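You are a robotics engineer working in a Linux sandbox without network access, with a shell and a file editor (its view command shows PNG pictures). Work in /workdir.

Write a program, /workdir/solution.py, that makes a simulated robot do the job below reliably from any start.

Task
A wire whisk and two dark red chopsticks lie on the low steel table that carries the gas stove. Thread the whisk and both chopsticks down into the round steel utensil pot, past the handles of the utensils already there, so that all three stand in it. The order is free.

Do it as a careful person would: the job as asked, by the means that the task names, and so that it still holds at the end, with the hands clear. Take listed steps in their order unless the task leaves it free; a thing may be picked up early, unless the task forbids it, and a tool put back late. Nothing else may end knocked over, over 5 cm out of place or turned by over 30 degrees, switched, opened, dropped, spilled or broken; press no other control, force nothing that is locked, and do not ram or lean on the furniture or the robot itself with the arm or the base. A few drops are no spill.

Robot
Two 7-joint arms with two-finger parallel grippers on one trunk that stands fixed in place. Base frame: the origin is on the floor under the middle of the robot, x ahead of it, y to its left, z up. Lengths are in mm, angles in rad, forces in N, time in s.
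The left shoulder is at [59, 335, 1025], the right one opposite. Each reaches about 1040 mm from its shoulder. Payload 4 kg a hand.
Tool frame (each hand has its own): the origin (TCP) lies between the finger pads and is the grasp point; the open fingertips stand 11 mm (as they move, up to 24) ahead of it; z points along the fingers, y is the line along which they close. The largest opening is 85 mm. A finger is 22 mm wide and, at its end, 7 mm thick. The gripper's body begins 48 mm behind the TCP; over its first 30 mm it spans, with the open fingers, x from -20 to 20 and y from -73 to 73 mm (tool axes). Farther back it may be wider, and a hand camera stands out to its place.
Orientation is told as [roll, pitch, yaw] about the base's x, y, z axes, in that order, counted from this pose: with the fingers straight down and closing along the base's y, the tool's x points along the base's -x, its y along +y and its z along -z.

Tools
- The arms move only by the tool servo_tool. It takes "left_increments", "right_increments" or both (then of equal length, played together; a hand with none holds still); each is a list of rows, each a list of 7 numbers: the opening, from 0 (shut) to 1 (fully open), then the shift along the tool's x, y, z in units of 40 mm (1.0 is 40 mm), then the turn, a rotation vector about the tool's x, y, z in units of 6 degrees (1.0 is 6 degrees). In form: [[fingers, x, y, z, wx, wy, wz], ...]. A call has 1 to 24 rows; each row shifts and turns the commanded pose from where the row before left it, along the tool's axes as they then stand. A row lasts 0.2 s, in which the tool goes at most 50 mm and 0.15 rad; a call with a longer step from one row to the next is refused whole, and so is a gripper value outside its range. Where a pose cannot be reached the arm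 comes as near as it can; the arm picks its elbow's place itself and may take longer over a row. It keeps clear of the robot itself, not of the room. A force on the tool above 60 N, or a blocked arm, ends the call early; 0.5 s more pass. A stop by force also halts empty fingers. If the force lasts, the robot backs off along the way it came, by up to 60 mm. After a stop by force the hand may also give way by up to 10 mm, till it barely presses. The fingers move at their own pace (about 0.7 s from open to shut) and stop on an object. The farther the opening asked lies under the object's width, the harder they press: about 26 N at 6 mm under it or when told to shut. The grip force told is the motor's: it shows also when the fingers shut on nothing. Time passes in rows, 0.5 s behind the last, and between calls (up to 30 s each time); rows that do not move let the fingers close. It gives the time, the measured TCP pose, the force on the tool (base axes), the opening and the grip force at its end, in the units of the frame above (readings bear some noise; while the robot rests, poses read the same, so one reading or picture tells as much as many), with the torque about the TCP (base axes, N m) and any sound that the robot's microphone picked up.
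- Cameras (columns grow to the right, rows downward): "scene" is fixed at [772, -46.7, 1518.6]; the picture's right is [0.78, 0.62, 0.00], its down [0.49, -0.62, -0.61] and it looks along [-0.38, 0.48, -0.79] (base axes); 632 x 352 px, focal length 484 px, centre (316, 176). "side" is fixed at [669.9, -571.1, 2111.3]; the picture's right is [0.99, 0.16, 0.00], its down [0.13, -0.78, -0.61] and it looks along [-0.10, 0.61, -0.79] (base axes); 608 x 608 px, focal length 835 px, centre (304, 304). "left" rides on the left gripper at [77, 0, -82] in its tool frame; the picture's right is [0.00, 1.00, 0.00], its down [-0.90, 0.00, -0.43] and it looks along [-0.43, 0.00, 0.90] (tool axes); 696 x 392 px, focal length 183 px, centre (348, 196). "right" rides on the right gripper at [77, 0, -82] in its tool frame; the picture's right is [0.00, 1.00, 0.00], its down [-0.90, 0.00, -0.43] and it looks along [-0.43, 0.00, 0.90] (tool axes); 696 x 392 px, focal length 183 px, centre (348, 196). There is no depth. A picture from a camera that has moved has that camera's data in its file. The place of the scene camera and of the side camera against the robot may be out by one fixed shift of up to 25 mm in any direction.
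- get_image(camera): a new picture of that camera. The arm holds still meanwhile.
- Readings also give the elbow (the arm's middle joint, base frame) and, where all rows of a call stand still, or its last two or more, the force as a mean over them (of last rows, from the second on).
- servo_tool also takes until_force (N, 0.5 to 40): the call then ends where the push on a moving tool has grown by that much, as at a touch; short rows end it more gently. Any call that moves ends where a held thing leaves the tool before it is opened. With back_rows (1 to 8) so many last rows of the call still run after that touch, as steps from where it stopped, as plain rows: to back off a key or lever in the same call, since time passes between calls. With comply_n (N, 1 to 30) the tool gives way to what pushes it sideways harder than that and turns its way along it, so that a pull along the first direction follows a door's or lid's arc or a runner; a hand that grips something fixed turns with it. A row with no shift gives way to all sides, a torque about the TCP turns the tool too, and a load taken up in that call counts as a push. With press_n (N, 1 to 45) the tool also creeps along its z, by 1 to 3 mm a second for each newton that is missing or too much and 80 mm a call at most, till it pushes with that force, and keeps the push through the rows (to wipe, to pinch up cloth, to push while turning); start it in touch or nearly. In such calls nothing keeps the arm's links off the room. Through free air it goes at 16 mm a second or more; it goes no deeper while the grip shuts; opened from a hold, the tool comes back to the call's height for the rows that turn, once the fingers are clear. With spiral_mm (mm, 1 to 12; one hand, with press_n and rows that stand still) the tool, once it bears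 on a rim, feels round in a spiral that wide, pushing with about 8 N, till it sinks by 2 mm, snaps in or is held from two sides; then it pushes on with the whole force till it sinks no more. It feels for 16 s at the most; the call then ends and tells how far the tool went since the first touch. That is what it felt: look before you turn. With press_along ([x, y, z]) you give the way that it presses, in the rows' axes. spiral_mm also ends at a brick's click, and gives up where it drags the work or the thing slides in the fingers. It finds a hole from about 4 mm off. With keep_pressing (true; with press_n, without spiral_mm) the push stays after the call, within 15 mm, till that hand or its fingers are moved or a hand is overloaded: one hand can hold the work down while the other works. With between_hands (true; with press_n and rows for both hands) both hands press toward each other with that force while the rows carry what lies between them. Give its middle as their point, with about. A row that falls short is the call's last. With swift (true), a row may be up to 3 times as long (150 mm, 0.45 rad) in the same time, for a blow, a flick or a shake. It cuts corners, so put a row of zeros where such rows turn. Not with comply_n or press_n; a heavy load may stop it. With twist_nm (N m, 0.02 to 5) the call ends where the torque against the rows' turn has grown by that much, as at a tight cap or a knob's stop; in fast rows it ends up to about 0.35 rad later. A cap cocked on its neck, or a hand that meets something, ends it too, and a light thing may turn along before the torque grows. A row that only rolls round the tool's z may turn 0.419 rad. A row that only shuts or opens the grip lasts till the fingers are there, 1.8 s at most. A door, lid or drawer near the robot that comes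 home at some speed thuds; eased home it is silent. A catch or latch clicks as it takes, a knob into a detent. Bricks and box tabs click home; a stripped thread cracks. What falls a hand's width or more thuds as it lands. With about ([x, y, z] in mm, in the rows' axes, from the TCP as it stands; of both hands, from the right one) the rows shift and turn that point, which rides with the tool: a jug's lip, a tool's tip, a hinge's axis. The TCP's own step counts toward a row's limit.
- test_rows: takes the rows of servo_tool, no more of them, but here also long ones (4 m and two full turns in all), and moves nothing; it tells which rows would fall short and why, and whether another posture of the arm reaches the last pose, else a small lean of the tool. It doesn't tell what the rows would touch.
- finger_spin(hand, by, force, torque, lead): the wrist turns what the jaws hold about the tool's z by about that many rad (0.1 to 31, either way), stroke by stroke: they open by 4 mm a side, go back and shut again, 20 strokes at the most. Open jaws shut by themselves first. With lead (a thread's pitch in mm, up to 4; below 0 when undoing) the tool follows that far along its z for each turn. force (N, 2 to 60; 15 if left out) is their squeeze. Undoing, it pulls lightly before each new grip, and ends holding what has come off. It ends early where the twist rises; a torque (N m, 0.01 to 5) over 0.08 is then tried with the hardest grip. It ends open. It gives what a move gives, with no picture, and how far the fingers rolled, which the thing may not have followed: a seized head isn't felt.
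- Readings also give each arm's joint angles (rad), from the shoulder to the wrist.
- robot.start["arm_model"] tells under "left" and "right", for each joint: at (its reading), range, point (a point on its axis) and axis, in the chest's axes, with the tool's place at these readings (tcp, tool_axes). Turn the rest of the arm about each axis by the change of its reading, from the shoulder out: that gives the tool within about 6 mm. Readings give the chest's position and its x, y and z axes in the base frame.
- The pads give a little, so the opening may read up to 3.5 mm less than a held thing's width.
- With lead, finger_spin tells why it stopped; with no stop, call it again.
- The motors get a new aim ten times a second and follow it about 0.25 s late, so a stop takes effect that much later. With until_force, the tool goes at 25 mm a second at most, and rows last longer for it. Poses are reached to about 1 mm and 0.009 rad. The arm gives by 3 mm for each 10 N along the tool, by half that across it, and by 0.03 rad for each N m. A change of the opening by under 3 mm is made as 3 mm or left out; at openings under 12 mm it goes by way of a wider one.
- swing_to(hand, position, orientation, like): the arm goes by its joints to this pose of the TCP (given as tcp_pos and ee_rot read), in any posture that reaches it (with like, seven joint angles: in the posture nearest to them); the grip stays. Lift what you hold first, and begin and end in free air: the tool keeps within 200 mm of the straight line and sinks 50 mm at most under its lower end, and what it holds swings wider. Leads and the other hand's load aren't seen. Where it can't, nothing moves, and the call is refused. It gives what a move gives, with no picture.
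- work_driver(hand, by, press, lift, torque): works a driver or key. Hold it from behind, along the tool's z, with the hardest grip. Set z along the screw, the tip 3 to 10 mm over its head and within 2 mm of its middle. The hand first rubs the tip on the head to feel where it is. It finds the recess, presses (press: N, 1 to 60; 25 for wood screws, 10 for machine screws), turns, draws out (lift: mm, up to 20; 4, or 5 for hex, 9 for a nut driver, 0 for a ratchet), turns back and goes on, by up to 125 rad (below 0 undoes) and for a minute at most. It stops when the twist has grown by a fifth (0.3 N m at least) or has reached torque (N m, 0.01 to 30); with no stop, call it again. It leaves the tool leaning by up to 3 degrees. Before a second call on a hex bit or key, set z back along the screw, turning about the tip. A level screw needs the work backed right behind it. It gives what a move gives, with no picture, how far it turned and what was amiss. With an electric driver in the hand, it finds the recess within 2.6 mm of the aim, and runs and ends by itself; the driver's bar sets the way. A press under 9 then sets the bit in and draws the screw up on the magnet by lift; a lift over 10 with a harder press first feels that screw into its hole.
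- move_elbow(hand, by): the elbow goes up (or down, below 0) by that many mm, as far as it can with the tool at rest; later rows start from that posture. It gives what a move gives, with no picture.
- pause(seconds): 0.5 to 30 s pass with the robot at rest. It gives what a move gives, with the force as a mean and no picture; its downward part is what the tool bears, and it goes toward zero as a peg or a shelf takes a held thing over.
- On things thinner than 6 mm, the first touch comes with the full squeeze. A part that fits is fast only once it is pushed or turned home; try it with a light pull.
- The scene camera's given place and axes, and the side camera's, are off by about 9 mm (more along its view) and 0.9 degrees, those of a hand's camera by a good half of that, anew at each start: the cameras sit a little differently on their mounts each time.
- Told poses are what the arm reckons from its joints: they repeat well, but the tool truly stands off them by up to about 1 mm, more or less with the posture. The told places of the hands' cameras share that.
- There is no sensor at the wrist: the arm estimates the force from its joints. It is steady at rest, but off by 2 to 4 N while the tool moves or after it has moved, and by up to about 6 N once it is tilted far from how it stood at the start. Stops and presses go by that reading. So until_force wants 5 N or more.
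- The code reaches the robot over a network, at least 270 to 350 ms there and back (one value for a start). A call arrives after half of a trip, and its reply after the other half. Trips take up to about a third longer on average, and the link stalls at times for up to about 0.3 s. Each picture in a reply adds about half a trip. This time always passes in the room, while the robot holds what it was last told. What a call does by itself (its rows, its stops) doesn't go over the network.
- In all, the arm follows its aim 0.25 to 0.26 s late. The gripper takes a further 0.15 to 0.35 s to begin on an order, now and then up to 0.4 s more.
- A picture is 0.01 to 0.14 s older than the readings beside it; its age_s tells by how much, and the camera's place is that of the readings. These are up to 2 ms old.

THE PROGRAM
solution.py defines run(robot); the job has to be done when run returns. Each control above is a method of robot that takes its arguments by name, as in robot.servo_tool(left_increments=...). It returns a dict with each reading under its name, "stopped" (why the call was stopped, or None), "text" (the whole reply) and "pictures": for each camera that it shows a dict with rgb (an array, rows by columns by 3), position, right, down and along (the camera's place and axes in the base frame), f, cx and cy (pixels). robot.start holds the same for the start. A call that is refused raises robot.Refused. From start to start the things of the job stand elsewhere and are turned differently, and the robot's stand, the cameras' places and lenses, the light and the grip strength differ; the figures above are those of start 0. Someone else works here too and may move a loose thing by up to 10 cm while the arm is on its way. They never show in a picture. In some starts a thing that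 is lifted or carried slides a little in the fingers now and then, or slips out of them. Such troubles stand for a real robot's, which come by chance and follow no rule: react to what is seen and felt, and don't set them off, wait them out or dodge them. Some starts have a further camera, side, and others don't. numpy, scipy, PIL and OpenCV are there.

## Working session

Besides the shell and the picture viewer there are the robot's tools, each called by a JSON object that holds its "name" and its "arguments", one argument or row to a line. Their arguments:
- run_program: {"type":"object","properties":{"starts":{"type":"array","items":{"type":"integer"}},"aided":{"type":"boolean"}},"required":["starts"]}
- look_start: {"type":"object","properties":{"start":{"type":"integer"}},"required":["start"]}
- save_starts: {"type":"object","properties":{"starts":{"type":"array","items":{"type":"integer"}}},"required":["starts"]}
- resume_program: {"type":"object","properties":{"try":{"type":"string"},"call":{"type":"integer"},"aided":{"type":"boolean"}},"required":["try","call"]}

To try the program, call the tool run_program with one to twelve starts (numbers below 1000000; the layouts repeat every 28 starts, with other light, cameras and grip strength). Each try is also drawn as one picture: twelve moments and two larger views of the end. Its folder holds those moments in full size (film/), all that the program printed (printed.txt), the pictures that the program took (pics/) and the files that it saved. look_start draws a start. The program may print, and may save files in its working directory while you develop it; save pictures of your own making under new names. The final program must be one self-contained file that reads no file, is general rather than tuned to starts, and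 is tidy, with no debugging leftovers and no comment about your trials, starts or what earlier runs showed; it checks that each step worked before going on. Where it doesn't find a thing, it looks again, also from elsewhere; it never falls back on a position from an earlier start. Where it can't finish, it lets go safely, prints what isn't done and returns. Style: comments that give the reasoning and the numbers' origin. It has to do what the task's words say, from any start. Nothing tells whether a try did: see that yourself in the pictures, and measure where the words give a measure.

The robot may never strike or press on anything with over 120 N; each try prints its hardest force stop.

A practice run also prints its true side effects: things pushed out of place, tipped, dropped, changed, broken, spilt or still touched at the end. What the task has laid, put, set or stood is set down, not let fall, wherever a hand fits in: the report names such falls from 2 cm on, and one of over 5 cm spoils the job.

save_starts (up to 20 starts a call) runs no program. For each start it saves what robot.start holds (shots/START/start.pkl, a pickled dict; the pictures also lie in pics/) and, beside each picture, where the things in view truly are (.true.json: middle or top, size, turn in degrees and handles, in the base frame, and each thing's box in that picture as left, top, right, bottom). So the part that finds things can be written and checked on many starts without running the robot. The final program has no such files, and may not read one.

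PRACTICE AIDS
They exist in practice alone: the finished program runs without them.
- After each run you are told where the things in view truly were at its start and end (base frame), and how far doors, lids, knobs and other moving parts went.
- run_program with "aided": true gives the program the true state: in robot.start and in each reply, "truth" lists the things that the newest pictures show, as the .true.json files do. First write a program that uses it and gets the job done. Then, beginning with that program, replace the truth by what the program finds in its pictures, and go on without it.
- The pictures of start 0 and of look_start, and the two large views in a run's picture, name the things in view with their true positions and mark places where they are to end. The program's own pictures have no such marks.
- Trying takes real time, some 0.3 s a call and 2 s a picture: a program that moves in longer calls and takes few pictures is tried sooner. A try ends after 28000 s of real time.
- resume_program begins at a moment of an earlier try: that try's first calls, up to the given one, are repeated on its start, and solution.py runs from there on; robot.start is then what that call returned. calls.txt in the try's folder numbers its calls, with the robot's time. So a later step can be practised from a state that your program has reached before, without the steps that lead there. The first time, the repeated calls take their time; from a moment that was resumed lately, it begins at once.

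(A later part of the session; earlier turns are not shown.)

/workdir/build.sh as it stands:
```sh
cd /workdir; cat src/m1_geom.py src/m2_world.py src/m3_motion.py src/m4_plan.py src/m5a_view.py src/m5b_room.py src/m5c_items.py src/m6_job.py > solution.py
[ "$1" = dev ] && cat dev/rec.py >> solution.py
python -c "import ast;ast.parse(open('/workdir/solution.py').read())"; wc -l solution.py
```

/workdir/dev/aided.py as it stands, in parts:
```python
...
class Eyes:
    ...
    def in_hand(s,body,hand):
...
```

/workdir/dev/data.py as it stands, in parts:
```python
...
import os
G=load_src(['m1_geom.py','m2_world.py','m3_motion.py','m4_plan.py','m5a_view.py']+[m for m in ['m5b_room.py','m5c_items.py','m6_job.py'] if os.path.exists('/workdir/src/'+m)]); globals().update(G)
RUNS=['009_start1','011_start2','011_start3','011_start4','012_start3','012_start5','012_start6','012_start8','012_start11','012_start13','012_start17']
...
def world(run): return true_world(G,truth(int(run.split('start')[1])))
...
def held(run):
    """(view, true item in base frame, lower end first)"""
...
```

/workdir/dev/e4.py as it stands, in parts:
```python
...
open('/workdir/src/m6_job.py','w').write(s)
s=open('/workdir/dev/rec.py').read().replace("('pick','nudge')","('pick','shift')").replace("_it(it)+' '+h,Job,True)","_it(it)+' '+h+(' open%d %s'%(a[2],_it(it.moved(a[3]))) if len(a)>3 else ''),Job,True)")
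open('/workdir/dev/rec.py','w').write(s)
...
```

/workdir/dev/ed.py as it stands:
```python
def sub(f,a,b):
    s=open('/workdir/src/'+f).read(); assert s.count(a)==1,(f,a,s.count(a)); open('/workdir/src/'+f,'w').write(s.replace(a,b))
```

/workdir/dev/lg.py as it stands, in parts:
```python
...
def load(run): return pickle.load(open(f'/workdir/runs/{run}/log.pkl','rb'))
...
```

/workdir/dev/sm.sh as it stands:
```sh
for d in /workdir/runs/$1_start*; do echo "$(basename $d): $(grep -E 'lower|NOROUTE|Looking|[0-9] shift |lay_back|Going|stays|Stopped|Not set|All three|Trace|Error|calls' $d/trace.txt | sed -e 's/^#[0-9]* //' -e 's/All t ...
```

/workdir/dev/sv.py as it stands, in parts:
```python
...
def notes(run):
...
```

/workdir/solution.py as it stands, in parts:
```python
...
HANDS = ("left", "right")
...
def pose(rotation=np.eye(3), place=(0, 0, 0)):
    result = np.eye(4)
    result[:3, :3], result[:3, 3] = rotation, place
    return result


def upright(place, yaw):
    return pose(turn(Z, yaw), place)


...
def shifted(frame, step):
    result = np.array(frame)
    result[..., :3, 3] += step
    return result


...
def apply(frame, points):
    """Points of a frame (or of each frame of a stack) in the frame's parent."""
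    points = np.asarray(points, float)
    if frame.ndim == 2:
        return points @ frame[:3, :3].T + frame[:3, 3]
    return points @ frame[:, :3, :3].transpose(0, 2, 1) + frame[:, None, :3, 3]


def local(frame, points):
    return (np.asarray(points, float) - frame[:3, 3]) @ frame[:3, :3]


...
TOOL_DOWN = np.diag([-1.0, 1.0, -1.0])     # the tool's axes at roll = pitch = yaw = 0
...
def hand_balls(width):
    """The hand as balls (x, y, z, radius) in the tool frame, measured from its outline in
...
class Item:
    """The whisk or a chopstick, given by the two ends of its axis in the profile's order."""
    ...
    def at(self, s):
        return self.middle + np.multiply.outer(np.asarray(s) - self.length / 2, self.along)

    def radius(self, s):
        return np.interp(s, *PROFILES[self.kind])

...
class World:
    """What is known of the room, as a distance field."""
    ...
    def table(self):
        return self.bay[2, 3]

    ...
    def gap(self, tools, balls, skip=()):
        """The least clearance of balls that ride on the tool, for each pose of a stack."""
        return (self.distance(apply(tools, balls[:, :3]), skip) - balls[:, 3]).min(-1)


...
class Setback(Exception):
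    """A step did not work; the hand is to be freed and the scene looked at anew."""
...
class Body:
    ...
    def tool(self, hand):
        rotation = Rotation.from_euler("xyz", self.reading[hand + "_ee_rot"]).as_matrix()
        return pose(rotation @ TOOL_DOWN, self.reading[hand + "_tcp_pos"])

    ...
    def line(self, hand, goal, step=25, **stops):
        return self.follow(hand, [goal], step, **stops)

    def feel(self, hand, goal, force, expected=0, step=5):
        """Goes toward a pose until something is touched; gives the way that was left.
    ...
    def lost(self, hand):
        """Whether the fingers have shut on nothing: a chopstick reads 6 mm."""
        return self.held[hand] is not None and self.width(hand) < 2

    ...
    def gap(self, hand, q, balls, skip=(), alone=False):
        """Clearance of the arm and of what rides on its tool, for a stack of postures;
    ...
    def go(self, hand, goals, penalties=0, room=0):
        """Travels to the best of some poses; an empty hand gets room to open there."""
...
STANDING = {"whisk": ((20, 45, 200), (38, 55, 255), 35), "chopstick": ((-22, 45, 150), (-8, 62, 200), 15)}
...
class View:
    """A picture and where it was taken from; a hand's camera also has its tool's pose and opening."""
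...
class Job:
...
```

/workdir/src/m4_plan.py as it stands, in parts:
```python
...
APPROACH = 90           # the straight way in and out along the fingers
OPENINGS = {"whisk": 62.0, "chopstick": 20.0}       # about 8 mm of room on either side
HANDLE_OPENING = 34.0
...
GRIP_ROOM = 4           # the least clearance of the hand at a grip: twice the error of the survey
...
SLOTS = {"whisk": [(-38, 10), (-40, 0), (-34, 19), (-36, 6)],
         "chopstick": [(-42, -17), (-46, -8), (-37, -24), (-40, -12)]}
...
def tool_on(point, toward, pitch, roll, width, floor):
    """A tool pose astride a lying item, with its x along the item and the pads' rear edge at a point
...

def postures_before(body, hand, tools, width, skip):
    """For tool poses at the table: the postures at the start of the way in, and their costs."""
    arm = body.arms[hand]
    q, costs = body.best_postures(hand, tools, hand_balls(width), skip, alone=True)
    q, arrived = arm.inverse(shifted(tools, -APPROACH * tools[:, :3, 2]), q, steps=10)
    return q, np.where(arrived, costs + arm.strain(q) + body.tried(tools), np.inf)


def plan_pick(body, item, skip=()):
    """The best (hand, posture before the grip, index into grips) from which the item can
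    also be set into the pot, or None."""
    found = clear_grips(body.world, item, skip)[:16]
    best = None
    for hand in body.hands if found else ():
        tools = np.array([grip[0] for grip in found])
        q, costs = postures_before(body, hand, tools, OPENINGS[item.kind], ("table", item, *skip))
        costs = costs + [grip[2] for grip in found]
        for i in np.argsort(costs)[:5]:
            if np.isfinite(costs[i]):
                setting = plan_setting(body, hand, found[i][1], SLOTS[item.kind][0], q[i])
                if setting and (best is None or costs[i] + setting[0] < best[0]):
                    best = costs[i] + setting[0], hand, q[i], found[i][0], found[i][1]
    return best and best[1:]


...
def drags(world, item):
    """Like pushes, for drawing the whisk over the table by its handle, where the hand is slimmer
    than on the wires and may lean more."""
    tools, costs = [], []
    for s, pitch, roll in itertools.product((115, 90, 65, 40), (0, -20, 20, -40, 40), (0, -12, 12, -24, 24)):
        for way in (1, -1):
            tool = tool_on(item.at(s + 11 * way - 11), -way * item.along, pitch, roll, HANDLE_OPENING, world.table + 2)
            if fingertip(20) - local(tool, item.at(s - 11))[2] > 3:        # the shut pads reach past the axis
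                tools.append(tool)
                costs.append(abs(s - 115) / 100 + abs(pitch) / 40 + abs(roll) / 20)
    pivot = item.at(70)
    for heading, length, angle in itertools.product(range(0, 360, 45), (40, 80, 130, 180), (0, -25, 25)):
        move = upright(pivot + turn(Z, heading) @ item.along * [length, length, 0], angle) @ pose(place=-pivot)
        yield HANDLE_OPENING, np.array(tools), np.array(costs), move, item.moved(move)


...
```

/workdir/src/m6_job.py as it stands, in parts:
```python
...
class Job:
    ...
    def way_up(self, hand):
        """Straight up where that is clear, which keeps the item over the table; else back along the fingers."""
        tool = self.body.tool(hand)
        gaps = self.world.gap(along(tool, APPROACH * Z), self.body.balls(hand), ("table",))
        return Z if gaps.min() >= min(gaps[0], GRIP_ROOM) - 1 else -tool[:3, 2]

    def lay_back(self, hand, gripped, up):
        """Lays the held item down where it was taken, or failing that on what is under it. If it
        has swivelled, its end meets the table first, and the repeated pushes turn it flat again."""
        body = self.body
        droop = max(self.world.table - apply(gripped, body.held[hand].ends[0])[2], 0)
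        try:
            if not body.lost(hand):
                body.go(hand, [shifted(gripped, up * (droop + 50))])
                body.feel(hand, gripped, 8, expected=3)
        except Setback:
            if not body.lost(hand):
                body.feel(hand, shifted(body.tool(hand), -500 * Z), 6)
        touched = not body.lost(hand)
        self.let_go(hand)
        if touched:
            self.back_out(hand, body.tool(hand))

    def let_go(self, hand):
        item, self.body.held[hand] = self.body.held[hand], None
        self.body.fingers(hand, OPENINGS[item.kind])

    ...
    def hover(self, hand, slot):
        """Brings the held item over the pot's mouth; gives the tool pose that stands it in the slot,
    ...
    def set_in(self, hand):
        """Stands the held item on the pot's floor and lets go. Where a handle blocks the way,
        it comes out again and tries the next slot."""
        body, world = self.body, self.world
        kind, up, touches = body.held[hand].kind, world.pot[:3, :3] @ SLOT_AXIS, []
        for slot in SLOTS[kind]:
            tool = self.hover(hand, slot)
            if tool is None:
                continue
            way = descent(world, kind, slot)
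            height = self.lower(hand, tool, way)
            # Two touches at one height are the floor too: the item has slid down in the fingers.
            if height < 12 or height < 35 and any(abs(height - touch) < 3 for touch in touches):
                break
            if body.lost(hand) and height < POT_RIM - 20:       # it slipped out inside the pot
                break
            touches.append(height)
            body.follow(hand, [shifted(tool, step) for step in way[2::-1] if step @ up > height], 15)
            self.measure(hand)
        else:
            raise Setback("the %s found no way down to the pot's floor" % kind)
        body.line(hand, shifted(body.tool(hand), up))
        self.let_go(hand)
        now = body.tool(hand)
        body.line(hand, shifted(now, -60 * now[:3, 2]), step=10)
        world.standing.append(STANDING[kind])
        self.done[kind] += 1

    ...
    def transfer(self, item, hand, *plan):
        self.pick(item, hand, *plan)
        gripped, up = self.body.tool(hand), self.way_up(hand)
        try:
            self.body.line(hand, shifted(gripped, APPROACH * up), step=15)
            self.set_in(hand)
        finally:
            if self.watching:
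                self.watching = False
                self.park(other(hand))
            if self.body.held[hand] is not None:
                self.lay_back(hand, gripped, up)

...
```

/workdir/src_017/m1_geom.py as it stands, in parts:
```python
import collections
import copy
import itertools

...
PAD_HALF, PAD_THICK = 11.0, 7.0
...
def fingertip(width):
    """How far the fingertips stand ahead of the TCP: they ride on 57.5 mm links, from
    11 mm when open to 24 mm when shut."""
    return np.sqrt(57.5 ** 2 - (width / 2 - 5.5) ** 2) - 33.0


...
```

```bash
cd /workdir; cp -r src src_019; cat > /tmp/e.py <<'EOF'
import sys; sys.path.insert(0,'/workdir/dev')
from ed import sub
sub('m4_plan.py','''def postures_before(body''','''def resting_tools(world, in_hand, gripped, lift):
    """Tool poses lift mm over those that lay a held item down as it lay when it was gripped, but in the
    open part of the bay and clear of the table's front lip, with their costs."""
    over_origin = shifted(gripped, apply(gripped, in_hand.middle) * [-1, -1, 0])
    tools = np.array([upright(apply(world.bay, (x, y, -world.table)), yaw) @ over_origin
                      for x, y, yaw in itertools.product((100, 140, 180), range(100, 301, 50), range(0, 360, 30))])
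    balls = np.r_[hand_balls(OPENINGS[in_hand.kind]), in_hand.balls()]
    room = np.min([world.gap(shifted(tools, Z * height), balls, ("table",)) for height in (0, lift / 2, lift)], 0)
    keep = (room > GRIP_ROOM) & (local(world.bay, apply(tools, in_hand.ends))[..., 0].min(1) > 35)
    return shifted(tools[keep], Z * lift), np.maximum(40 - room[keep], 0) / 10


def postures_before(body''')
sub('m6_job.py','''    def lay_back(self, hand, gripped, up):
        """Lays the held item down where it was taken, or failing that on what is under it. If it
        has swivelled, its end meets the table first, and the repeated pushes turn it flat again."""
        body = self.body
        droop = max(self.world.table - apply(gripped, body.held[hand].ends[0])[2], 0)
        try:
            if not body.lost(hand):
                body.go(hand, [shifted(gripped, up * (droop + 50))])
                body.feel(hand, gripped, 8, expected=3)
''','''    def lay_back(self, hand, in_hand, gripped):
        """Lays the held item down on the table again, or failing that on what is under it. If it has
        swivelled since it was gripped, its end meets the table first, and the pushes turn it flat again."""
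        body = self.body
        lift = 50 + max(self.world.table - apply(gripped, body.held[hand].ends[0])[2], 0)
        try:
            if not body.lost(hand):
                body.go(hand, *resting_tools(self.world, in_hand, gripped, lift))
                body.feel(hand, shifted(body.tool(hand), -lift * Z), 8, expected=3)
''')
sub('m6_job.py','''        gripped, up = self.body.tool(hand), self.way_up(hand)
        try:
            self.body.line(hand, shifted(gripped, APPROACH * up), step=15)
''','''        in_hand, gripped = self.body.held[hand], self.body.tool(hand)
        try:
            self.body.line(hand, shifted(gripped, APPROACH * self.way_up(hand)), step=15)
''')
sub('m6_job.py','self.lay_back(hand, gripped, up)','self.lay_back(hand, in_hand, gripped)')
EOF
python /tmp/e.py; tail -5 solution.py; sh build.sh dev; cat runs/019_start52/calls.txt | sed -n 168,196p | cut -c1-150; cat dev/data.py
```

```text
    finally:
        pickle.dump(r.log,open('log.pkl','wb')); pickle.dump(NOTES,open('notes.pkl','wb'))
        print('calls',len(r.log),'t',[x[2]['t'] for x in r.log if 't' in x[2]][-1],'cpu %.0f'%time.process_time())
        sys.stdout=out
PROFILES=dict(reversed(PROFILES.items()))
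1605 solution.py
168 415.8 s swing_to
169 416.1 s get_image
170 419.1 s swing_to
171 421.9 s swing_to
172 422.2 s get_image
173 426.4 s servo_tool
174 428.7 s swing_to
175 431.0 s swing_to
176 431.3 s get_image
177 432.7 s servo_tool
178 436.8 s servo_tool
179 438.0 s servo_tool
180 440.2 s servo_tool
181 442.4 s servo_tool
182 446.8 s swing_to
183 449.7 s swing_to
184 452.5 s swing_to
185 455.2 s swing_to
186 457.4 s swing_to
187 461.6 s swing_to
188 464.0 s swing_to
189 466.3 s swing_to
190 466.6 s get_image
191 470.2 s swing_to
192 473.3 s swing_to
193 475.8 s swing_to
194 481.7 s servo_tool
195 485.0 s servo_tool
196 486.4 s servo_tool
from off import *
from lg import *
import os
G=load_src(['m1_geom.py','m2_world.py','m3_motion.py','m4_plan.py','m5a_view.py']+[m for m in ['m5b_room.py','m5c_items.py','m6_job.py'] if os.path.exists('/workdir/src/'+m)]); globals().update(G)
RUNS=['009_start1','011_start2','011_start3','011_start4','012_start3','012_start5','012_start6','012_start8','012_start11','012_start13','012_start17']
NEW=sorted(os.path.basename(os.path.dirname(f)) for f in glob.glob('/workdir/runs/*/trace.txt'))
def views(run):
    L=load(run); out=[]; last=L[0][2]
    for i,(n,kw,rep) in enumerate(L):
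        if 'left_tcp_pos' in rep: last=rep
        for c,p in rep.get('pictures',{}).items():
            v=View(p,None,last[c+'_width'] if c in HANDS else None); v.cam=c; v.i=i; v.truth=rep.get('truth'); v.reading=last
            if c in HANDS:
                v.width=last[c+'_width']; v.tool=pose(Rotation.from_euler('xyz',last[c+'_ee_rot']).as_matrix()@TOOL_DOWN,last[c+'_tcp_pos'])
            out.append(v)
    return out
def world(run): return true_world(G,truth(int(run.split('start')[1])))
def calibrated(run,redo=False):
    V=views(run); f=f'/workdir/v/mount_{run}.pkl'
    if redo or not os.path.exists(f):
        pickle.dump({h:mount_error([v for v in V if v.cam==h and v.width>84 and v.i>2][:7]) for h in HANDS},open(f,'wb'))
    M=pickle.load(open(f,'rb'))
    for v in V:
        if v.cam in M: v.pose=v.told@M[v.cam]
    return V,M
def fm(M): return np.degrees(Rotation.from_matrix(M[:3,:3]).as_rotvec()).round(2).tolist(),M[:3,3].round(1).tolist()
def overlay(v,W,items=(),gamma=0.75,scale=1,mask=False):
    im=(255*(cv2.cvtColor(v.rgb,cv2.COLOR_RGB2BGR)/255.)**gamma).astype(np.uint8)
    if mask: im[v.free==0]=im[v.free==0]//2+np.array([60,0,60],np.uint8)
    im=cv2.resize(im,None,fx=scale,fy=scale,interpolation=cv2.INTER_CUBIC)
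    def dots(P,c):
        for p in v.pixels(P):
            if 0<=p[0]<v.rgb.shape[1] and 0<=p[1]<v.rgb.shape[0]: cv2.circle(im,tuple(int(round((x+.5)*scale-.5)) for x in p),0 if scale<2 else 1,c,-1)
    if W is not None:
        for E,F,c in ((BAY,W.bay,(0,255,0)),(BLOCK,W.block,(255,255,0)),(POT,W.pot,(0,255,255))):
            dots(apply(F,E.points),c)
    for it in items: dots(it.ends,(255,0,255))
    cv2.putText(im,'%s %d'%(getattr(v,'cam',''),getattr(v,'i',0)),(5,15),0,.5,(0,0,255))
    return im
KIND={'whisk':'whisk','red lacquer chopstick':'chopstick'}
def true_items(T,up=False):
    out={}
    for t in T:
        k=KIND.get(t['name'])
        if k and t['foot_top_z'][1]<760: out[tuple(t['centre'])]=Item.lying(k,np.array(t['centre']),np.radians(t['yaw']+(0 if k=='whisk' else 180)),680)
    res=[]
    for it in out.values():
        if all(r.kind!=it.kind or np.linalg.norm(r.middle-it.middle)>3 for r in res): res.append(it)
    return res
def surveys(run):
    """groups of three consecutive open-hand views"""
    V,M=calibrated(run); out=[]; cur=[]
    for v in V:
        if v.cam in HANDS and v.width>80 and v.i>8:
            if cur and cur[-1].cam!=v.cam: out.append(cur); cur=[]
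            cur.append(v)
        elif v.cam in HANDS and cur: out.append(cur); cur=[]
    if cur: out.append(cur)
    return [g[-3:] for g in out]
def err(A,B,at=(0,0,0)):
    E=np.linalg.inv(A)@B
    return '(%5.1f %5.1f %5.1f |%5.1f)'%(*(apply(E,at)-at),np.degrees(np.arctan2(E[1,0],E[0,0])))
YOFF=0
def held(run):
    """(view, true item in base frame, lower end first)"""
    V,M=calibrated(run); out=[]; L=load(run)
    for v in V:
        if v.cam not in HANDS or not (3<v.width<8 or 30<v.width<55) or v.i<30: continue
        kind='whisk' if v.width>20 else 'chopstick'
        T=[t for t in v.truth if KIND.get(t['name'])==kind]
        for j in (1,2):
            if v.i+j<len(L) and L[v.i+j][0]=='get_image': T+=[t for t in L[v.i+j][2]['truth'] if KIND.get(t['name'])==kind]
        T=[t for t in T if np.linalg.norm(local(v.tool,t['centre'])-[55,0,40])<80]
        if not T: continue
        t=min(T,key=lambda t:abs(local(v.tool,t['centre'])[1])); c=np.array(t['centre'])
        if kind=='whisk':
            j=max(j for j in range(v.i) if L[j][0]=='servo_tool' and v.cam+'_increments' in L[j][1] and L[j][1][v.cam+'_increments'][0]==[0.0]*7)
            Rg=Rotation.from_euler('xyz',L[j][2][v.cam+'_ee_rot']).as_matrix()@TOOL_DOWN
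            B=axes(c-t['handles'][0],v.tool[:3,:3]@Rg.T@Z)   # x: up, z: along
            hp=np.array(t['handles'][0]); c=c-7.3*B[:,0]+YOFF*B[:,1]
        a=unit(c-t['handles'][0]) if kind=='whisk' else unit(apply(v.tool,[-7,0,20.5])-c)
        l=PROFILES[kind][0][-1]
        out.append((v,Item(kind,c-a*l/2,c+a*l/2)))
    return out
```

```bash
cd /workdir/dev; cat > /tmp/t.py <<'EOF'
from data import *
run='019_start52'
L=load(run); W=world(run)
N=pickle.load(open('/workdir/runs/%s/notes.pkl'%run,'rb'))[-1]
ti=np.linalg.inv(N['tool'])
r=L[180][2]
g=pose(Rotation.from_euler('xyz',r['left_ee_rot']).as_matrix()@TOOL_DOWN,r['left_tcp_pos'])
print(r['left_width'])
s='''
_work=Job.work
def _w(self):
    b=self.body; A=np.array
    w=self.world=b.world=World(A(%r)); w.block=A(%r); w.pot=A(%r); w.doubt=0; w.standing=[STANDING['chopstick']]
    b.held['left']=Item('whisk',*%r); b.opening['left']=0.0
    self.lay_back('left',Item('whisk',*%r),A(%r))
    self.robot.get_image(camera='scene')
    b.hands=list(HANDS); self.busy='left'; self.done['chopstick']=2
    self.mounts['left']=A(%r)
    self.mounts['right']=np.linalg.inv(A(%r))@A(%r)
    self.find_room=lambda:None
    _work(self)
Job.work=_w
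'''%(W.bay.tolist(),W.block.tolist(),W.pot.tolist(),apply(ti,N['got']).tolist(),apply(ti,N['prior']).tolist(),g.tolist(),N['mount'].tolist(),View(L[190][2]['pictures']['right']).told.tolist(),N['pose'].tolist())
open('/workdir/dev/test_layback.py','w').write(s)
EOF
python /tmp/t.py 2>&1 || (cp /tmp/t.py t_.py; python t_.py; rm t_.py); cd ..; sh build.sh dev; cat dev/test_layback.py >> solution.py
```

```text
Traceback (most recent call last):
  File "/tmp/t.py", line 1, in <module>
    from data import *
ModuleNotFoundError: No module named 'data'
43.9
1605 solution.py
```

{"name": "resume_program", "arguments": {
  "try": "runs/019_start52",
  "call": 193,
  "aided": true
}}

```text
start 52: the program ran to its end; ended at 633 s after 67 calls; force stops 0; side effects: none; picture: runs/020_start52/film.png
truly, at the start (base frame, mm): whisk middle [692.0, 276.0, 707.0], turned -166.0 degrees; utensil pot top [935.0, 215.0, 684.0], turned 0.0 degrees; red lacquer chopstick middle [772.0, -10.0, 683.0], turned 168.0 degrees; red lacquer chopstick middle [630.0, 80.0, 683.0], turned 0.0 degrees; black wok middle [712.0, 436.0, 912.0], turned -132.0 degrees; near burner knob middle [532.0, 495.0, 789.0], turned to 0.0 degrees (shut 0.0, open 160.0); glass wok lid middle [765.0, 495.0, 984.0], turned 0.0 degrees; slotted wooden block middle [845.0, 85.0, 750.0], turned 0.0 degrees; steel skimmer middle [916.0, 170.0, 811.0], turned 64.0 degrees; steel ladle middle [932.0, 168.0, 820.0], turned 60.0 degrees
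truly, at the end (base frame, mm): whisk middle [919.0, 250.0, 823.0], turned 45.0 degrees; utensil pot top [935.0, 215.0, 684.0], turned 0.0 degrees; red lacquer chopstick middle [927.0, 236.0, 780.0], turned 49.0 degrees; red lacquer chopstick middle [929.0, 243.0, 780.0], turned -129.0 degrees; near burner knob middle [532.0, 495.0, 789.0], turned to 0.0 degrees (shut 0.0, open 160.0)
truly, parts that move: near burner knob turns from 0 (shut) to 160 (open) degrees: 0 at the start, 0 to 0 on the way, 0 at the end; far burner knob turns from 0 (shut) to 160 (open) degrees: 0 at the start, 0 to 0 on the way, 0 at the end; steel worktop first drawer slides from 0 (shut) to 464 (open) mm: 0 at the start, 0 to 0 on the way, 0 at the end; salt lid turns from 0 (shut) to 110 (open) degrees: -0 at the start, -0 to -0 on the way, -0 at the end
```

```bash
cd /workdir; cat runs/020_start52/trace.txt | cut -c1-200; cat runs/020_start52/printed.txt | head
```

```text
#0 lay_back 
  #5 swing l t488 [675.5, 197.9, 996.7] F [-2, 0, -3] w 1.6  stopped (left hand): the held thing left the tool; the commanded pose is now the measured 
#19 score_in_place 0.56
#19 score_in_place 0.44
#19 find_lying n3 wh[[148, 314], [-102, 169]]
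#19 pick wh[[148, 314], [-102, 169]] left
#24 lying_shift [-4.9, 13.6]
#38 held_item p12.1 y0.1 tip[185, 1, 50] -> p15.1 y0.1 tip[184, 1, 57] 0.23 w41.2 foot[-5, 23, 179]
#38 score_in_place 0.24
#41 held_item p15.1 y0.1 tip[184, 1, 57] -> p15.4 y0.1 tip[183, 1, 58] 0.28 w41.2 foot[-10, 20, 129]
#41 score_in_place 0.22
#44 lower -4.8
#64 score_in_place 0.52
#64 score_in_place 0.45
#64 find_lying n3 
All three stand in the pot.
calls 68 t 632.7 cpu 10
```

View /workdir/runs/020_start52/film.png

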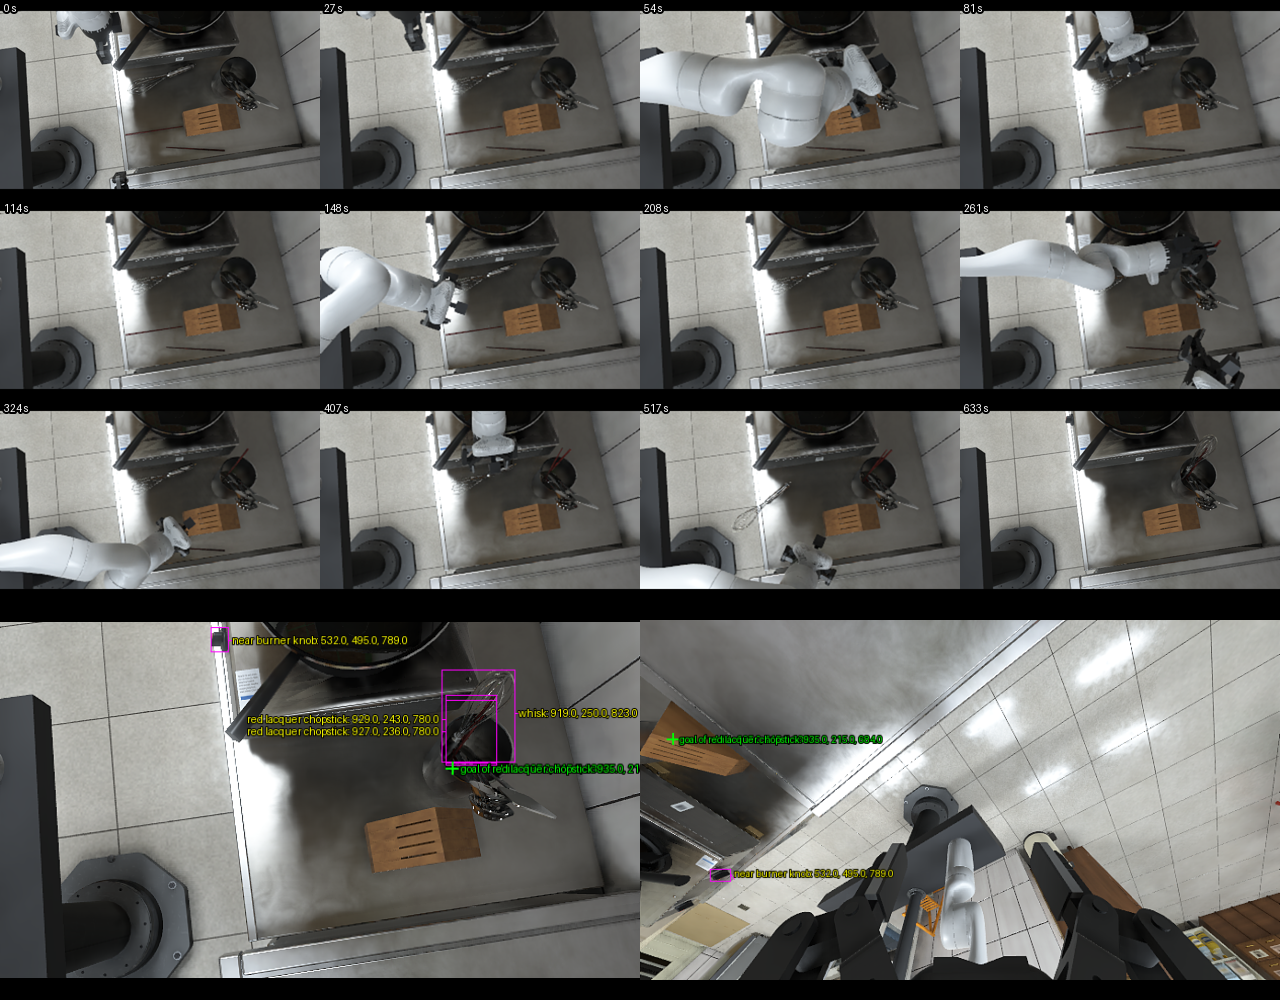

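```bash
cd /workdir/dev; cat > t_.py <<'EOF'
from data import *
for run,a,b in (('019_start52',179,200),('020_start52',0,8)):
    L=load(run)
    for i in range(a,b):
        n,kw,r=L[i]
        if 'left_width' not in r: continue
        T=pose(Rotation.from_euler('xyz',r['left_ee_rot']).as_matrix()@TOOL_DOWN,r['left_tcp_pos'])
        w=[t for t in r.get('truth',[]) if t['name']=='whisk']
        print(run,i,n,kw.get('hand',''),r['t'],r['left_width'],r['left_gripper_force'],T[:3,3].round(),'down in tool',(-T[2,:3]).round(2),r['left_force'],(r.get('stopped') or '')[:40])
EOF
python t_.py
```

```text
019_start52 179 servo_tool  438.0 62.0 0.1 [641. 260. 713.] down in tool [-0.32  0.31  0.89] [-2.2, 2.9, -1.7] 
019_start52 180 servo_tool  440.2 43.9 23.9 [641. 261. 714.] down in tool [-0.32  0.31  0.89] [-3.7, 3.5, -1.7] 
019_start52 181 servo_tool  442.4 43.2 22.3 [640. 260. 804.] down in tool [-0.32  0.31  0.89] [-3.7, 0.4, -3.9] 
019_start52 182 swing_to left 446.8 43.2 21.7 [654. 252. 838.] down in tool [0.08 0.59 0.8 ] [-3.5, 3.3, -5.1] 
019_start52 183 swing_to left 449.7 43.2 21.7 [680. 239. 893.] down in tool [0.6  0.47 0.65] [-2.3, 1.5, -4.4] 
019_start52 184 swing_to left 452.5 43.2 21.9 [748. 232. 972.] down in tool [0.77 0.25 0.59] [-2.8, 2.7, -5.6] 
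019_start52 185 swing_to left 455.2 43.2 21.5 [ 799.  239. 1063.] down in tool [ 0.85 -0.06  0.52] [-2.2, -0.2, -4.4] 
019_start52 186 swing_to left 457.4 43.2 22.1 [ 936.  259. 1061.] down in tool [0.84 0.08 0.54] [-4.2, 0.9, -6.3] 
019_start52 187 swing_to right 461.6 43.2 22.3 [ 936.  259. 1062.] down in tool [0.84 0.08 0.54] [-0.2, 0.3, -5.5] 
019_start52 188 swing_to right 464.0 43.2 21.5 [ 936.  259. 1062.] down in tool [0.84 0.08 0.54] [-1.0, 0.9, -6.2] 
019_start52 189 swing_to right 466.3 43.2 21.9 [ 936.  259. 1061.] down in tool [0.84 0.08 0.54] [-2.0, 1.3, -5.2] 
019_start52 191 swing_to right 470.2 43.2 21.8 [ 936.  259. 1061.] down in tool [0.84 0.08 0.54] [-4.0, 1.5, -4.2] 
019_start52 192 swing_to right 473.3 43.2 22.1 [ 936.  259. 1061.] down in tool [0.84 0.08 0.54] [-3.0, 1.5, -5.6] 
019_start52 193 swing_to right 475.8 43.2 22.0 [ 936.  259. 1061.] down in tool [0.84 0.08 0.54] [-3.3, 2.1, -4.6] 
019_start52 194 servo_tool  481.7 43.2 21.7 [937. 260. 943.] down in tool [0.84 0.08 0.54] [-3.4, 0.6, -2.5] 
019_start52 195 servo_tool  485.0 43.2 22.0 [937. 260. 896.] down in tool [0.84 0.08 0.54] [-3.4, 0.7, -3.8] stopped in row 12 (left hand): the force
019_start52 196 servo_tool  486.4 43.2 21.4 [938. 260. 896.] down in tool [0.83 0.08 0.54] [-2.5, 0.6, -1.8] stopped in row 3 (left hand): the force 
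019_start52 197 servo_tool  488.6 62.0 0.1 [938. 260. 896.] down in tool [0.83 0.08 0.54] [-2.9, 0.9, -2.4] 
019_start52 198 servo_tool  490.8 62.0 0.0 [869. 226. 945.] down in tool [0.84 0.08 0.54] [-1.3, 3.4, -3.9] 
019_start52 199 swing_to left 493.7 62.0 0.0 [812. 270. 933.] down in tool [0.54 0.27 0.79] [-2.5, 1.8, -2.9] 
020_start52 0 start  475.8 43.2 21.4 [ 936.  259. 1061.] down in tool [0.84 0.08 0.54] [-3.3, 2.1, -4.6] 
020_start52 1 swing_to left 479.0 43.2 22.2 [ 916.  247. 1037.] down in tool [0.68 0.42 0.6 ] [-1.7, 0.3, -4.4] 
020_start52 2 swing_to left 481.4 43.2 21.8 [ 892.  238. 1014.] down in tool [0.41 0.64 0.65] [0.2, 2.6, -3.4] 
020_start52 3 swing_to left 483.8 43.2 22.0 [869. 230. 993.] down in tool [0.08 0.71 0.7 ] [-2.2, 2.8, -2.5] 
020_start52 4 swing_to left 485.9 43.2 21.9 [777. 214. 992.] down in tool [-0.11  0.57  0.81] [0.3, -0.2, -2.1] 
020_start52 5 swing_to left 488.3 1.6 1.9 [676. 198. 997.] down in tool [-0.16  0.4   0.9 ] [-2.5, -0.3, -2.6] stopped (left hand): the held thing left
020_start52 6 servo_tool  490.9 62.4 0.1 [676. 198. 996.] down in tool [-0.16  0.4   0.9 ] [-2.5, -0.4, -2.8] 
```

```bash
cd /workdir; rm -f dev/t_.py; cat > /tmp/e.py <<'EOF'
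import sys; sys.path.insert(0,'/workdir/dev')
from ed import sub
sub('m1_geom.py','''import collections
import copy
''','''"""Stands the whisk and both chopsticks in the utensil pot beside the stove.

1. The pictures at hand give the table's place roughly. Each hand camera then tours the table, is
   calibrated from its own pictures, and places the table, the knife block and the pot.
2. A survey finds what lies on the table. One item is gripped near the end that will be up; where no
   hand fits in for that, the item is first pushed or drawn into the open.
3. The hand turns the item upright over the pot, while the other hand's camera checks where its lower
   end is. It is felt down past the handles to the pot's floor, and only there let go.
4. A new survey follows every step, whether it worked or not, till nothing is left on the table.
"""
import collections
import copy
''')
sub('m4_plan.py','''    for s, pitch, roll in itertools.product((115, 90, 65, 40), (0, -20, 20, -40, 40), (0, -12, 12, -24, 24)):
        for way in (1, -1):
            tool = tool_on(item.at(s + 11 * way - 11), -way * item.along, pitch, roll, HANDLE_OPENING, world.table + 2)
            if fingertip(20) - local(tool, item.at(s - 11))[2] > 3:        # the shut pads reach past the axis
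                tools.append(tool)
                costs.append(abs(s - 115) / 100 + abs(pitch) / 40 + abs(roll) / 20)
''','''    for s, way in itertools.product((104, 79, 54, 29), (-1, 1)):       # the pads' middle, the tool's x
        for pitch, roll in itertools.product((0, -20, 20, -40, 40), (0, -12, 12, -24, 24)):
            tool = tool_on(item.at(s - way * PAD_HALF), way * item.along, pitch, roll, HANDLE_OPENING, world.table + 2)
            if fingertip(2 * item.radius(s)) - local(tool, item.at(s))[2] > 3:      # the pads reach past the axis
                tools.append(tool)
                costs.append(abs(s - 104) / 100 + abs(pitch) / 40 + abs(roll) / 20)
''')
sub('m4_plan.py','''    """The best (hand, posture before the grip, index into grips) from which the item can
    also be set into the pot, or None."""''','''    """The best (hand, posture before the grip, tool pose, the item in the tool frame) from which
    the item can also be set into the pot, or None."""''')
sub('m6_job.py','''        body.line(hand, shifted(body.tool(hand), up))
        self.let_go(hand)
''','''        # With its foot on the floor, an item's middle is under the rim, so it can lean but not topple out.
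        body.line(hand, shifted(body.tool(hand), up))       # 1 mm takes the push off the pot
        self.let_go(hand)
''')
EOF
python /tmp/e.py; sh build.sh; awk 'length>120{print FILENAME": "FNR": "length}' solution.py; cat > dev/unused.py <<'EOF'
import ast,re,collections
s=open('/workdir/solution.py').read(); t=ast.parse(s)
names=set()
for n in ast.walk(t):
    if isinstance(n,(ast.FunctionDef,ast.ClassDef)): names.add(n.name)
for n in t.body:
    if isinstance(n,ast.Assign):
        for x in ast.walk(n):
            if isinstance(x,ast.Name) and isinstance(x.ctx,ast.Store): names.add(x.id)
use=collections.Counter()
for n in ast.walk(t):
    if isinstance(n,ast.Name) and isinstance(n.ctx,ast.Load): use[n.id]+=1
    if isinstance(n,ast.Attribute) and isinstance(n.ctx,ast.Load): use[n.attr]+=1
print('unused',[n for n in names if not use[n]])
print('attrs unused',{n.attr for n in ast.walk(t) if isinstance(n,ast.Attribute) and isinstance(n.ctx,ast.Store) and not use[n.attr]})
for f in ast.walk(t):
    if isinstance(f,ast.FunctionDef):
        st={x.id for x in ast.walk(f) if isinstance(x,ast.Name) and isinstance(x.ctx,ast.Store)}|{a.arg for a in f.args.args}
        ld={x.id for x in ast.walk(f) if isinstance(x,ast.Name) and isinstance(x.ctx,ast.Load)}
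        if st-ld-{'_','self'}: print(f.name,st-ld-{'_','self'})
EOF
python dev/unused.py
cat > dev/test_layback.py <<'EOF'

_si=Job.set_in; _seen=set()
def _s(self,hand):
    k=self.body.held[hand].kind
    if k not in _seen:
        _seen.add(k); self.hover(hand,SLOTS[k][0]); raise Setback('forced')
    _si(self,hand)
Job.set_in=_s
EOF
sh build.sh dev; cat dev/test_layback.py >> solution.py
```

```text
1555 solution.py
unused ['__init__', '_']
attrs unused set()
1616 solution.py
```

{"name": "run_program", "arguments": {
  "starts": [101,110,119,128],
  "aided": true
}}

```text
start 101: the program ran to its end; ended at 872 s after 350 calls; force stops 0; side effects: none; picture: runs/021_start101/film.png
truly, at the start (base frame, mm): whisk middle [555.0, -452.0, 707.0], turned -58.0 degrees; utensil pot top [707.0, -686.0, 684.0], turned -45.0 degrees; red lacquer chopstick middle [446.0, -739.0, 683.0], turned -36.0 degrees; red lacquer chopstick middle [396.0, -566.0, 683.0], turned -45.0 degrees; near burner knob middle [620.0, -203.0, 789.0], turned to 0.0 degrees (shut 0.0, open 160.0); steel skimmer middle [662.0, -704.0, 811.0], turned 19.0 degrees; steel ladle middle [672.0, -717.0, 820.0], turned 15.0 degrees; slotted wooden block middle [552.0, -714.0, 750.0], turned -45.0 degrees; steel wok turner middle [690.0, -728.0, 826.0], turned 14.0 degrees; black wok middle [706.0, -372.0, 912.0], turned -177.0 degrees; glass wok lid middle [785.0, -368.0, 984.0], turned -45.0 degrees; steel utensil pot middle [707.0, -686.0, 755.0], turned -45.0 degrees; far burner knob middle [857.0, 34.0, 789.0], turned to 0.0 degrees (shut 0.0, open 160.0)
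truly, at the end (base frame, mm): whisk middle [727.0, -666.0, 818.0], turned -4.0 degrees; red lacquer chopstick middle [698.0, -647.0, 785.0], turned -147.0 degrees; red lacquer chopstick middle [702.0, -664.0, 783.0], turned 28.0 degrees; dish dryer lid middle [263.0, 776.0, 1130.0], turned to -0.0 degrees (shut 0.0, open 100.0); dish dryer timer middle [311.0, 757.0, 842.0], turned to 0.0 degrees (shut 0.0, open 300.0); dish dryer middle [187.0, 852.0, 1065.0], turned 45.0 degrees
truly, parts that move: near burner knob turns from 0 (shut) to 160 (open) degrees: 0 at the start, 0 to 0 on the way, 0 at the end; far burner knob turns from 0 (shut) to 160 (open) degrees: 0 at the start, 0 to 0 on the way, 0 at the end; steel worktop first drawer slides from 0 (shut) to 464 (open) mm: 0 at the start, 0 to 0 on the way, 0 at the end; dish dryer lid turns from 0 (shut) to 100 (open) degrees: -0 at the start, -0 to -0 on the way, -0 at the end; dish dryer timer turns from 0 (shut) to 300 (open) degrees: 0 at the start, 0 to 0 on the way, 0 at the end

start 110: the program ran to its end; ended at 1078 s after 454 calls; force stops 0; side effects: none; picture: runs/021_start110/film.png
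truly, at the start (base frame, mm): whisk middle [652.0, 29.0, 707.0], turned 25.0 degrees; red lacquer chopstick middle [717.0, -222.0, 683.0], turned -177.0 degrees; red lacquer chopstick middle [630.0, -120.0, 683.0], turned 0.0 degrees; near burner knob middle [532.0, 295.0, 789.0], turned to 0.0 degrees (shut 0.0, open 160.0); black wok middle [712.0, 236.0, 912.0], turned -132.0 degrees; glass wok lid middle [765.0, 295.0, 984.0], turned 0.0 degrees; slotted wooden block middle [845.0, -115.0, 750.0], turned 0.0 degrees; steel skimmer middle [916.0, -30.0, 811.0], turned 64.0 degrees; steel ladle middle [932.0, -32.0, 820.0], turned 60.0 degrees; steel wok turner middle [952.0, -27.0, 826.0], turned 59.0 degrees
truly, at the end (base frame, mm): whisk middle [935.0, 54.0, 817.0], turned 20.0 degrees; red lacquer chopstick middle [913.0, 34.0, 782.0], turned 72.0 degrees; red lacquer chopstick middle [905.0, 40.0, 784.0], turned -109.0 degrees; far burner knob middle [532.0, 630.0, 789.0], turned to 0.0 degrees (shut 0.0, open 160.0)
truly, parts that move: near burner knob turns from 0 (shut) to 160 (open) degrees: 0 at the start, 0 to 0 on the way, 0 at the end; far burner knob turns from 0 (shut) to 160 (open) degrees: 0 at the start, 0 to 0 on the way, 0 at the end; steel worktop first drawer slides from 0 (shut) to 464 (open) mm: 0 at the start, 0 to 0 on the way, 0 at the end; salt lid turns from 0 (shut) to 110 (open) degrees: -0 at the start, -0 to -0 on the way, -0 at the end; steel worktop first left door turns from 0 (shut) to 92 (open) degrees: 0 at the start, 0 to 0 on the way, 0 at the end

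start 119: the program ran to its end; ended at 853 s after 343 calls; force stops 0; side effects: none; picture: runs/021_start119/film.png
truly, at the start (base frame, mm): whisk middle [656.0, 29.0, 707.0], turned -58.0 degrees; utensil pot top [985.0, 65.0, 684.0], turned 0.0 degrees; red lacquer chopstick middle [680.0, -150.0, 683.0], turned 0.0 degrees; red lacquer chopstick middle [775.0, -126.0, 683.0], turned -180.0 degrees; near burner knob middle [582.0, 345.0, 789.0], turned to 0.0 degrees (shut 0.0, open 160.0); black wok middle [762.0, 286.0, 912.0], turned -132.0 degrees; glass wok lid middle [815.0, 345.0, 984.0], turned 0.0 degrees
truly, at the end (base frame, mm): whisk middle [982.0, 98.0, 818.0], turned 32.0 degrees; utensil pot top [985.0, 65.0, 684.0], turned 0.0 degrees; red lacquer chopstick middle [951.0, 88.0, 785.0], turned -104.0 degrees; red lacquer chopstick middle [961.0, 81.0, 780.0], turned 84.0 degrees
truly, parts that move: near burner knob turns from 0 (shut) to 160 (open) degrees: 0 at the start, 0 to 0 on the way, 0 at the end; far burner knob turns from 0 (shut) to 160 (open) degrees: 0 at the start, 0 to 0 on the way, 0 at the end; steel worktop first drawer slides from 0 (shut) to 464 (open) mm: 0 at the start, 0 to 0 on the way, 0 at the end; steel worktop first left door turns from 0 (shut) to 92 (open) degrees: 0 at the start, 0 to 0 on the way, 0 at the end

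start 128: the program ran to its end; ended at 795 s after 328 calls; force stops 0; side effects: none; picture: runs/021_start128/film.png
truly, at the start (base frame, mm): whisk middle [679.0, 13.0, 707.0], turned 177.0 degrees; utensil pot top [935.0, -35.0, 684.0], turned 0.0 degrees; red lacquer chopstick middle [656.0, -259.0, 683.0], turned 11.0 degrees; red lacquer chopstick middle [630.0, -170.0, 683.0], turned 0.0 degrees; black wok middle [712.0, 186.0, 912.0], turned -132.0 degrees; near burner knob middle [532.0, 245.0, 789.0], turned to 0.0 degrees (shut 0.0, open 160.0); glass wok lid middle [765.0, 245.0, 984.0], turned 0.0 degrees; steel worktop first drawer middle [750.0, -625.0, 648.0], slid to 0.0 (shut 0.0, open 464.0); slotted wooden block middle [845.0, -165.0, 750.0], turned 0.0 degrees
truly, at the end (base frame, mm): whisk middle [936.0, -7.0, 818.0], turned 40.0 degrees; utensil pot top [935.0, -35.0, 684.0], turned 0.0 degrees; red lacquer chopstick middle [914.0, -23.0, 790.0], turned -129.0 degrees; red lacquer chopstick middle [920.0, -21.0, 789.0], turned -125.0 degrees; far burner knob middle [532.0, 580.0, 789.0], turned to 0.0 degrees (shut 0.0, open 160.0)
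truly, parts that move: near burner knob turns from 0 (shut) to 160 (open) degrees: 0 at the start, 0 to 0 on the way, 0 at the end; steel worktop first drawer slides from 0 (shut) to 464 (open) mm: 0 at the start, 0 to 0 on the way, 0 at the end; far burner knob turns from 0 (shut) to 160 (open) degrees: 0 at the start, 0 to 0 on the way, 0 at the end; steel worktop first left door turns from 0 (shut) to 92 (open) degrees: 0 at the start, 0 to 0 on the way, 0 at the end
```

```bash
cd /workdir; sh dev/sm.sh 021; for s in 101 110 119 128; do echo == $s; grep -E "pick|lay_back|find_lying|Looking|stopped|NOROUTE" runs/021_start$s/trace.txt | cut -c1-170; done
```

```text
021_start101: Looking again: the fingers shut to 0.0 mm on the whisk.|lay_back |Looking again: forced.|lower -1.1|lay_back |Looking again: forced.|lower 1.0|shift ch[[180, 26], [397, 62]] right open0 ch[[171, 82], [388, 117]]|lower 0.5|OK|calls 351 t 871.4 cpu 64|
021_start110: Looking again: the fingers shut to 0.0 mm on the whisk.|lay_back |Looking again: forced.|lower -4.5|lay_back |Looking again: a swing ended early: the hand is empty.|lay_back |Looking again: a swing ended early: the hand is empty.|Looking again: the chopstick is no longer where it was.|lower -2.7|shift ch[[107, 23], [327, 35]] right open0 ch[[104, 79], [324, 91]]|lay_back |Looking again: a swing ended early: the hand is empty.|lay_back |Looking again: a swing ended early: the hand is empty.|lower 2.3|OK|calls 454 t 1078.1 cpu 89|
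021_start119: lay_back |Looking again: forced.|lower 2.0|lay_back |Looking again: forced.|lower -0.1|shift ch[[20, 50], [240, 51]] right open0 ch[[20, 76], [240, 77]]|lower 1.2|OK|calls 342 t 853.2 cpu 72|
021_start128: lay_back |Looking again: forced.|lower -4.7|lay_back |Looking again: forced.|lower 0.1|shift ch[[48, 20], [264, 62]] right open0 ch[[37, 75], [253, 117]]|lower 0.7|OK|calls 327 t 794.6 cpu 75|
== 101
#58 find_lying n2 ch[[20, 131], [240, 131]] ch[[128, 19], [345, 52]] wh[[17, 348], [302, 297]]
#58 pick wh[[17, 348], [302, 297]] right
Looking again: the fingers shut to 0.0 mm on the whisk.
#96 find_lying n3 ch[[180, 26], [397, 62]] ch[[19, 131], [239, 131]] wh[[54, 292], [327, 199]]
#96 pick wh[[54, 292], [327, 199]] right
#116 lay_back 
Looking again: forced.
#139 find_lying n3 ch[[179, 26], [397, 62]] ch[[19, 131], [239, 130]] wh[[320, 322], [35, 274]]
#139 pick wh[[320, 322], [35, 274]] right
#186 find_lying n3 ch[[19, 131], [239, 131]] ch[[180, 27], [397, 61]]
#186 pick ch[[19, 131], [239, 131]] right
#205 lay_back 
Looking again: forced.
#229 find_lying n3 ch[[139, 90], [141, 310]] ch[[179, 26], [397, 61]]
#229 pick ch[[139, 90], [141, 310]] right
#276 find_lying n3 ch[[180, 26], [397, 62]]
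#301 find_lying n3 ch[[396, 64], [177, 84]]
#301 pick ch[[396, 64], [177, 84]] right
#347 find_lying n3 
== 110
#77 find_lying n3 ch[[108, 22], [328, 32]] ch[[20, 130], [240, 129]] wh[[25, 209], [281, 344]]
#77 pick wh[[25, 209], [281, 344]] right
Looking again: the fingers shut to 0.0 mm on the whisk.
#111 find_lying n3 ch[[107, 23], [327, 35]] ch[[21, 131], [241, 131]] wh[[20, 181], [302, 244]]
#111 pick wh[[20, 181], [302, 244]] right
#142 lay_back 
Looking again: forced.
#164 find_lying n3 ch[[107, 23], [327, 35]] ch[[21, 131], [241, 131]] wh[[54, 336], [331, 252]]
#164 pick wh[[54, 336], [331, 252]] right
#208 find_lying n3 ch[[108, 23], [328, 35]] ch[[20, 131], [240, 131]]
#208 pick ch[[20, 131], [240, 131]] right
  #219 servo r t527 [546.8, -118.5, 784.9] F [0, 2, -2] w 0.0  stopped in row 7 (right hand): the held thing left the tool; the commanded pose is now the
#220 lay_back 
Looking again: a swing ended early: the hand is empty.
#234 find_lying n3 ch[[107, 23], [327, 35]] ch[[19, 132], [239, 131]]
#234 pick ch[[19, 132], [239, 131]] left
  #249 servo l t596 [543.4, -118.5, 762.9] F [0, -2, 0] w 0.0  stopped in row 5 (left hand): the held thing left the tool; the commanded pose is now the 
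#250 lay_back 
Looking again: a swing ended early: the hand is empty.
#263 find_lying n3 ch[[17, 131], [237, 129]] ch[[108, 21], [328, 32]]
#263 pick ch[[17, 131], [237, 129]] right
Looking again: the chopstick is no longer where it was.
#285 find_lying n3 ch[[108, 23], [327, 35]] ch[[16, 133], [236, 131]]
#285 pick ch[[16, 133], [236, 131]] right
#328 find_lying n3 ch[[107, 23], [327, 35]]
#351 find_lying n3 ch[[328, 40], [113, 89]]
#351 pick ch[[328, 40], [113, 89]] right
  #362 servo r t867 [640.1, -168.2, 788.1] F [0, 1, -1] w 0.0  stopped in row 7 (right hand): the held thing left the tool; the commanded pose is now the
#363 lay_back 
Looking again: a swing ended early: the hand is empty.
#376 find_lying n3 ch[[323, 42], [108, 89]]
#376 pick ch[[323, 42], [108, 89]] right
  #387 servo r t925 [631.7, -165.6, 764.2] F [0, 1, -3] w 0.0  stopped in row 5 (right hand): the held thing left the tool; the commanded pose is now the
#388 lay_back 
Looking again: a swing ended early: the hand is empty.
#401 find_lying n3 ch[[322, 42], [108, 91]]
#401 pick ch[[322, 42], [108, 91]] right
#450 find_lying n3 
== 119
#81 find_lying n3 ch[[116, 75], [336, 74]] ch[[20, 51], [240, 51]] wh[[29, 348], [185, 105]]
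#81 pick wh[[29, 348], [185, 105]] right
#98 lay_back 
Looking again: forced.
#122 find_lying n3 ch[[117, 75], [337, 74]] ch[[19, 51], [239, 50]] wh[[204, 328], [74, 70]]
#122 pick wh[[204, 328], [74, 70]] left
#172 find_lying n3 ch[[20, 50], [240, 51]] ch[[97, 74], [317, 75]]
#172 pick ch[[97, 74], [317, 75]] left
#195 lay_back 
Looking again: forced.
#217 find_lying n3 ch[[101, 204], [292, 315]] ch[[21, 50], [241, 51]]
#217 pick ch[[101, 204], [292, 315]] left
#261 find_lying n3 ch[[20, 50], [240, 51]]
#289 find_lying n3 ch[[239, 54], [21, 78]]
#289 pick ch[[239, 54], [21, 78]] left
#338 find_lying n3 
== 128
#77 find_lying n3 ch[[20, 131], [240, 131]] ch[[47, 21], [263, 63]] wh[[327, 315], [38, 314]]
#77 pick wh[[327, 315], [38, 314]] right
#103 lay_back 
Looking again: forced.
#122 find_lying n3 ch[[48, 20], [264, 62]] ch[[20, 132], [240, 131]] wh[[309, 316], [53, 184]]
#122 pick wh[[309, 316], [53, 184]] right
#166 find_lying n3 ch[[21, 132], [241, 131]] ch[[49, 20], [264, 62]]
#166 pick ch[[21, 132], [241, 131]] right
#187 lay_back 
Looking again: forced.
#207 find_lying n3 ch[[84, 105], [196, 295]] ch[[48, 20], [264, 63]]
#207 pick ch[[84, 105], [196, 295]] right
#254 find_lying n3 ch[[48, 20], [264, 62]]
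#278 find_lying n3 ch[[263, 68], [44, 83]]
#278 pick ch[[263, 68], [44, 83]] right
#323 find_lying n3 
```

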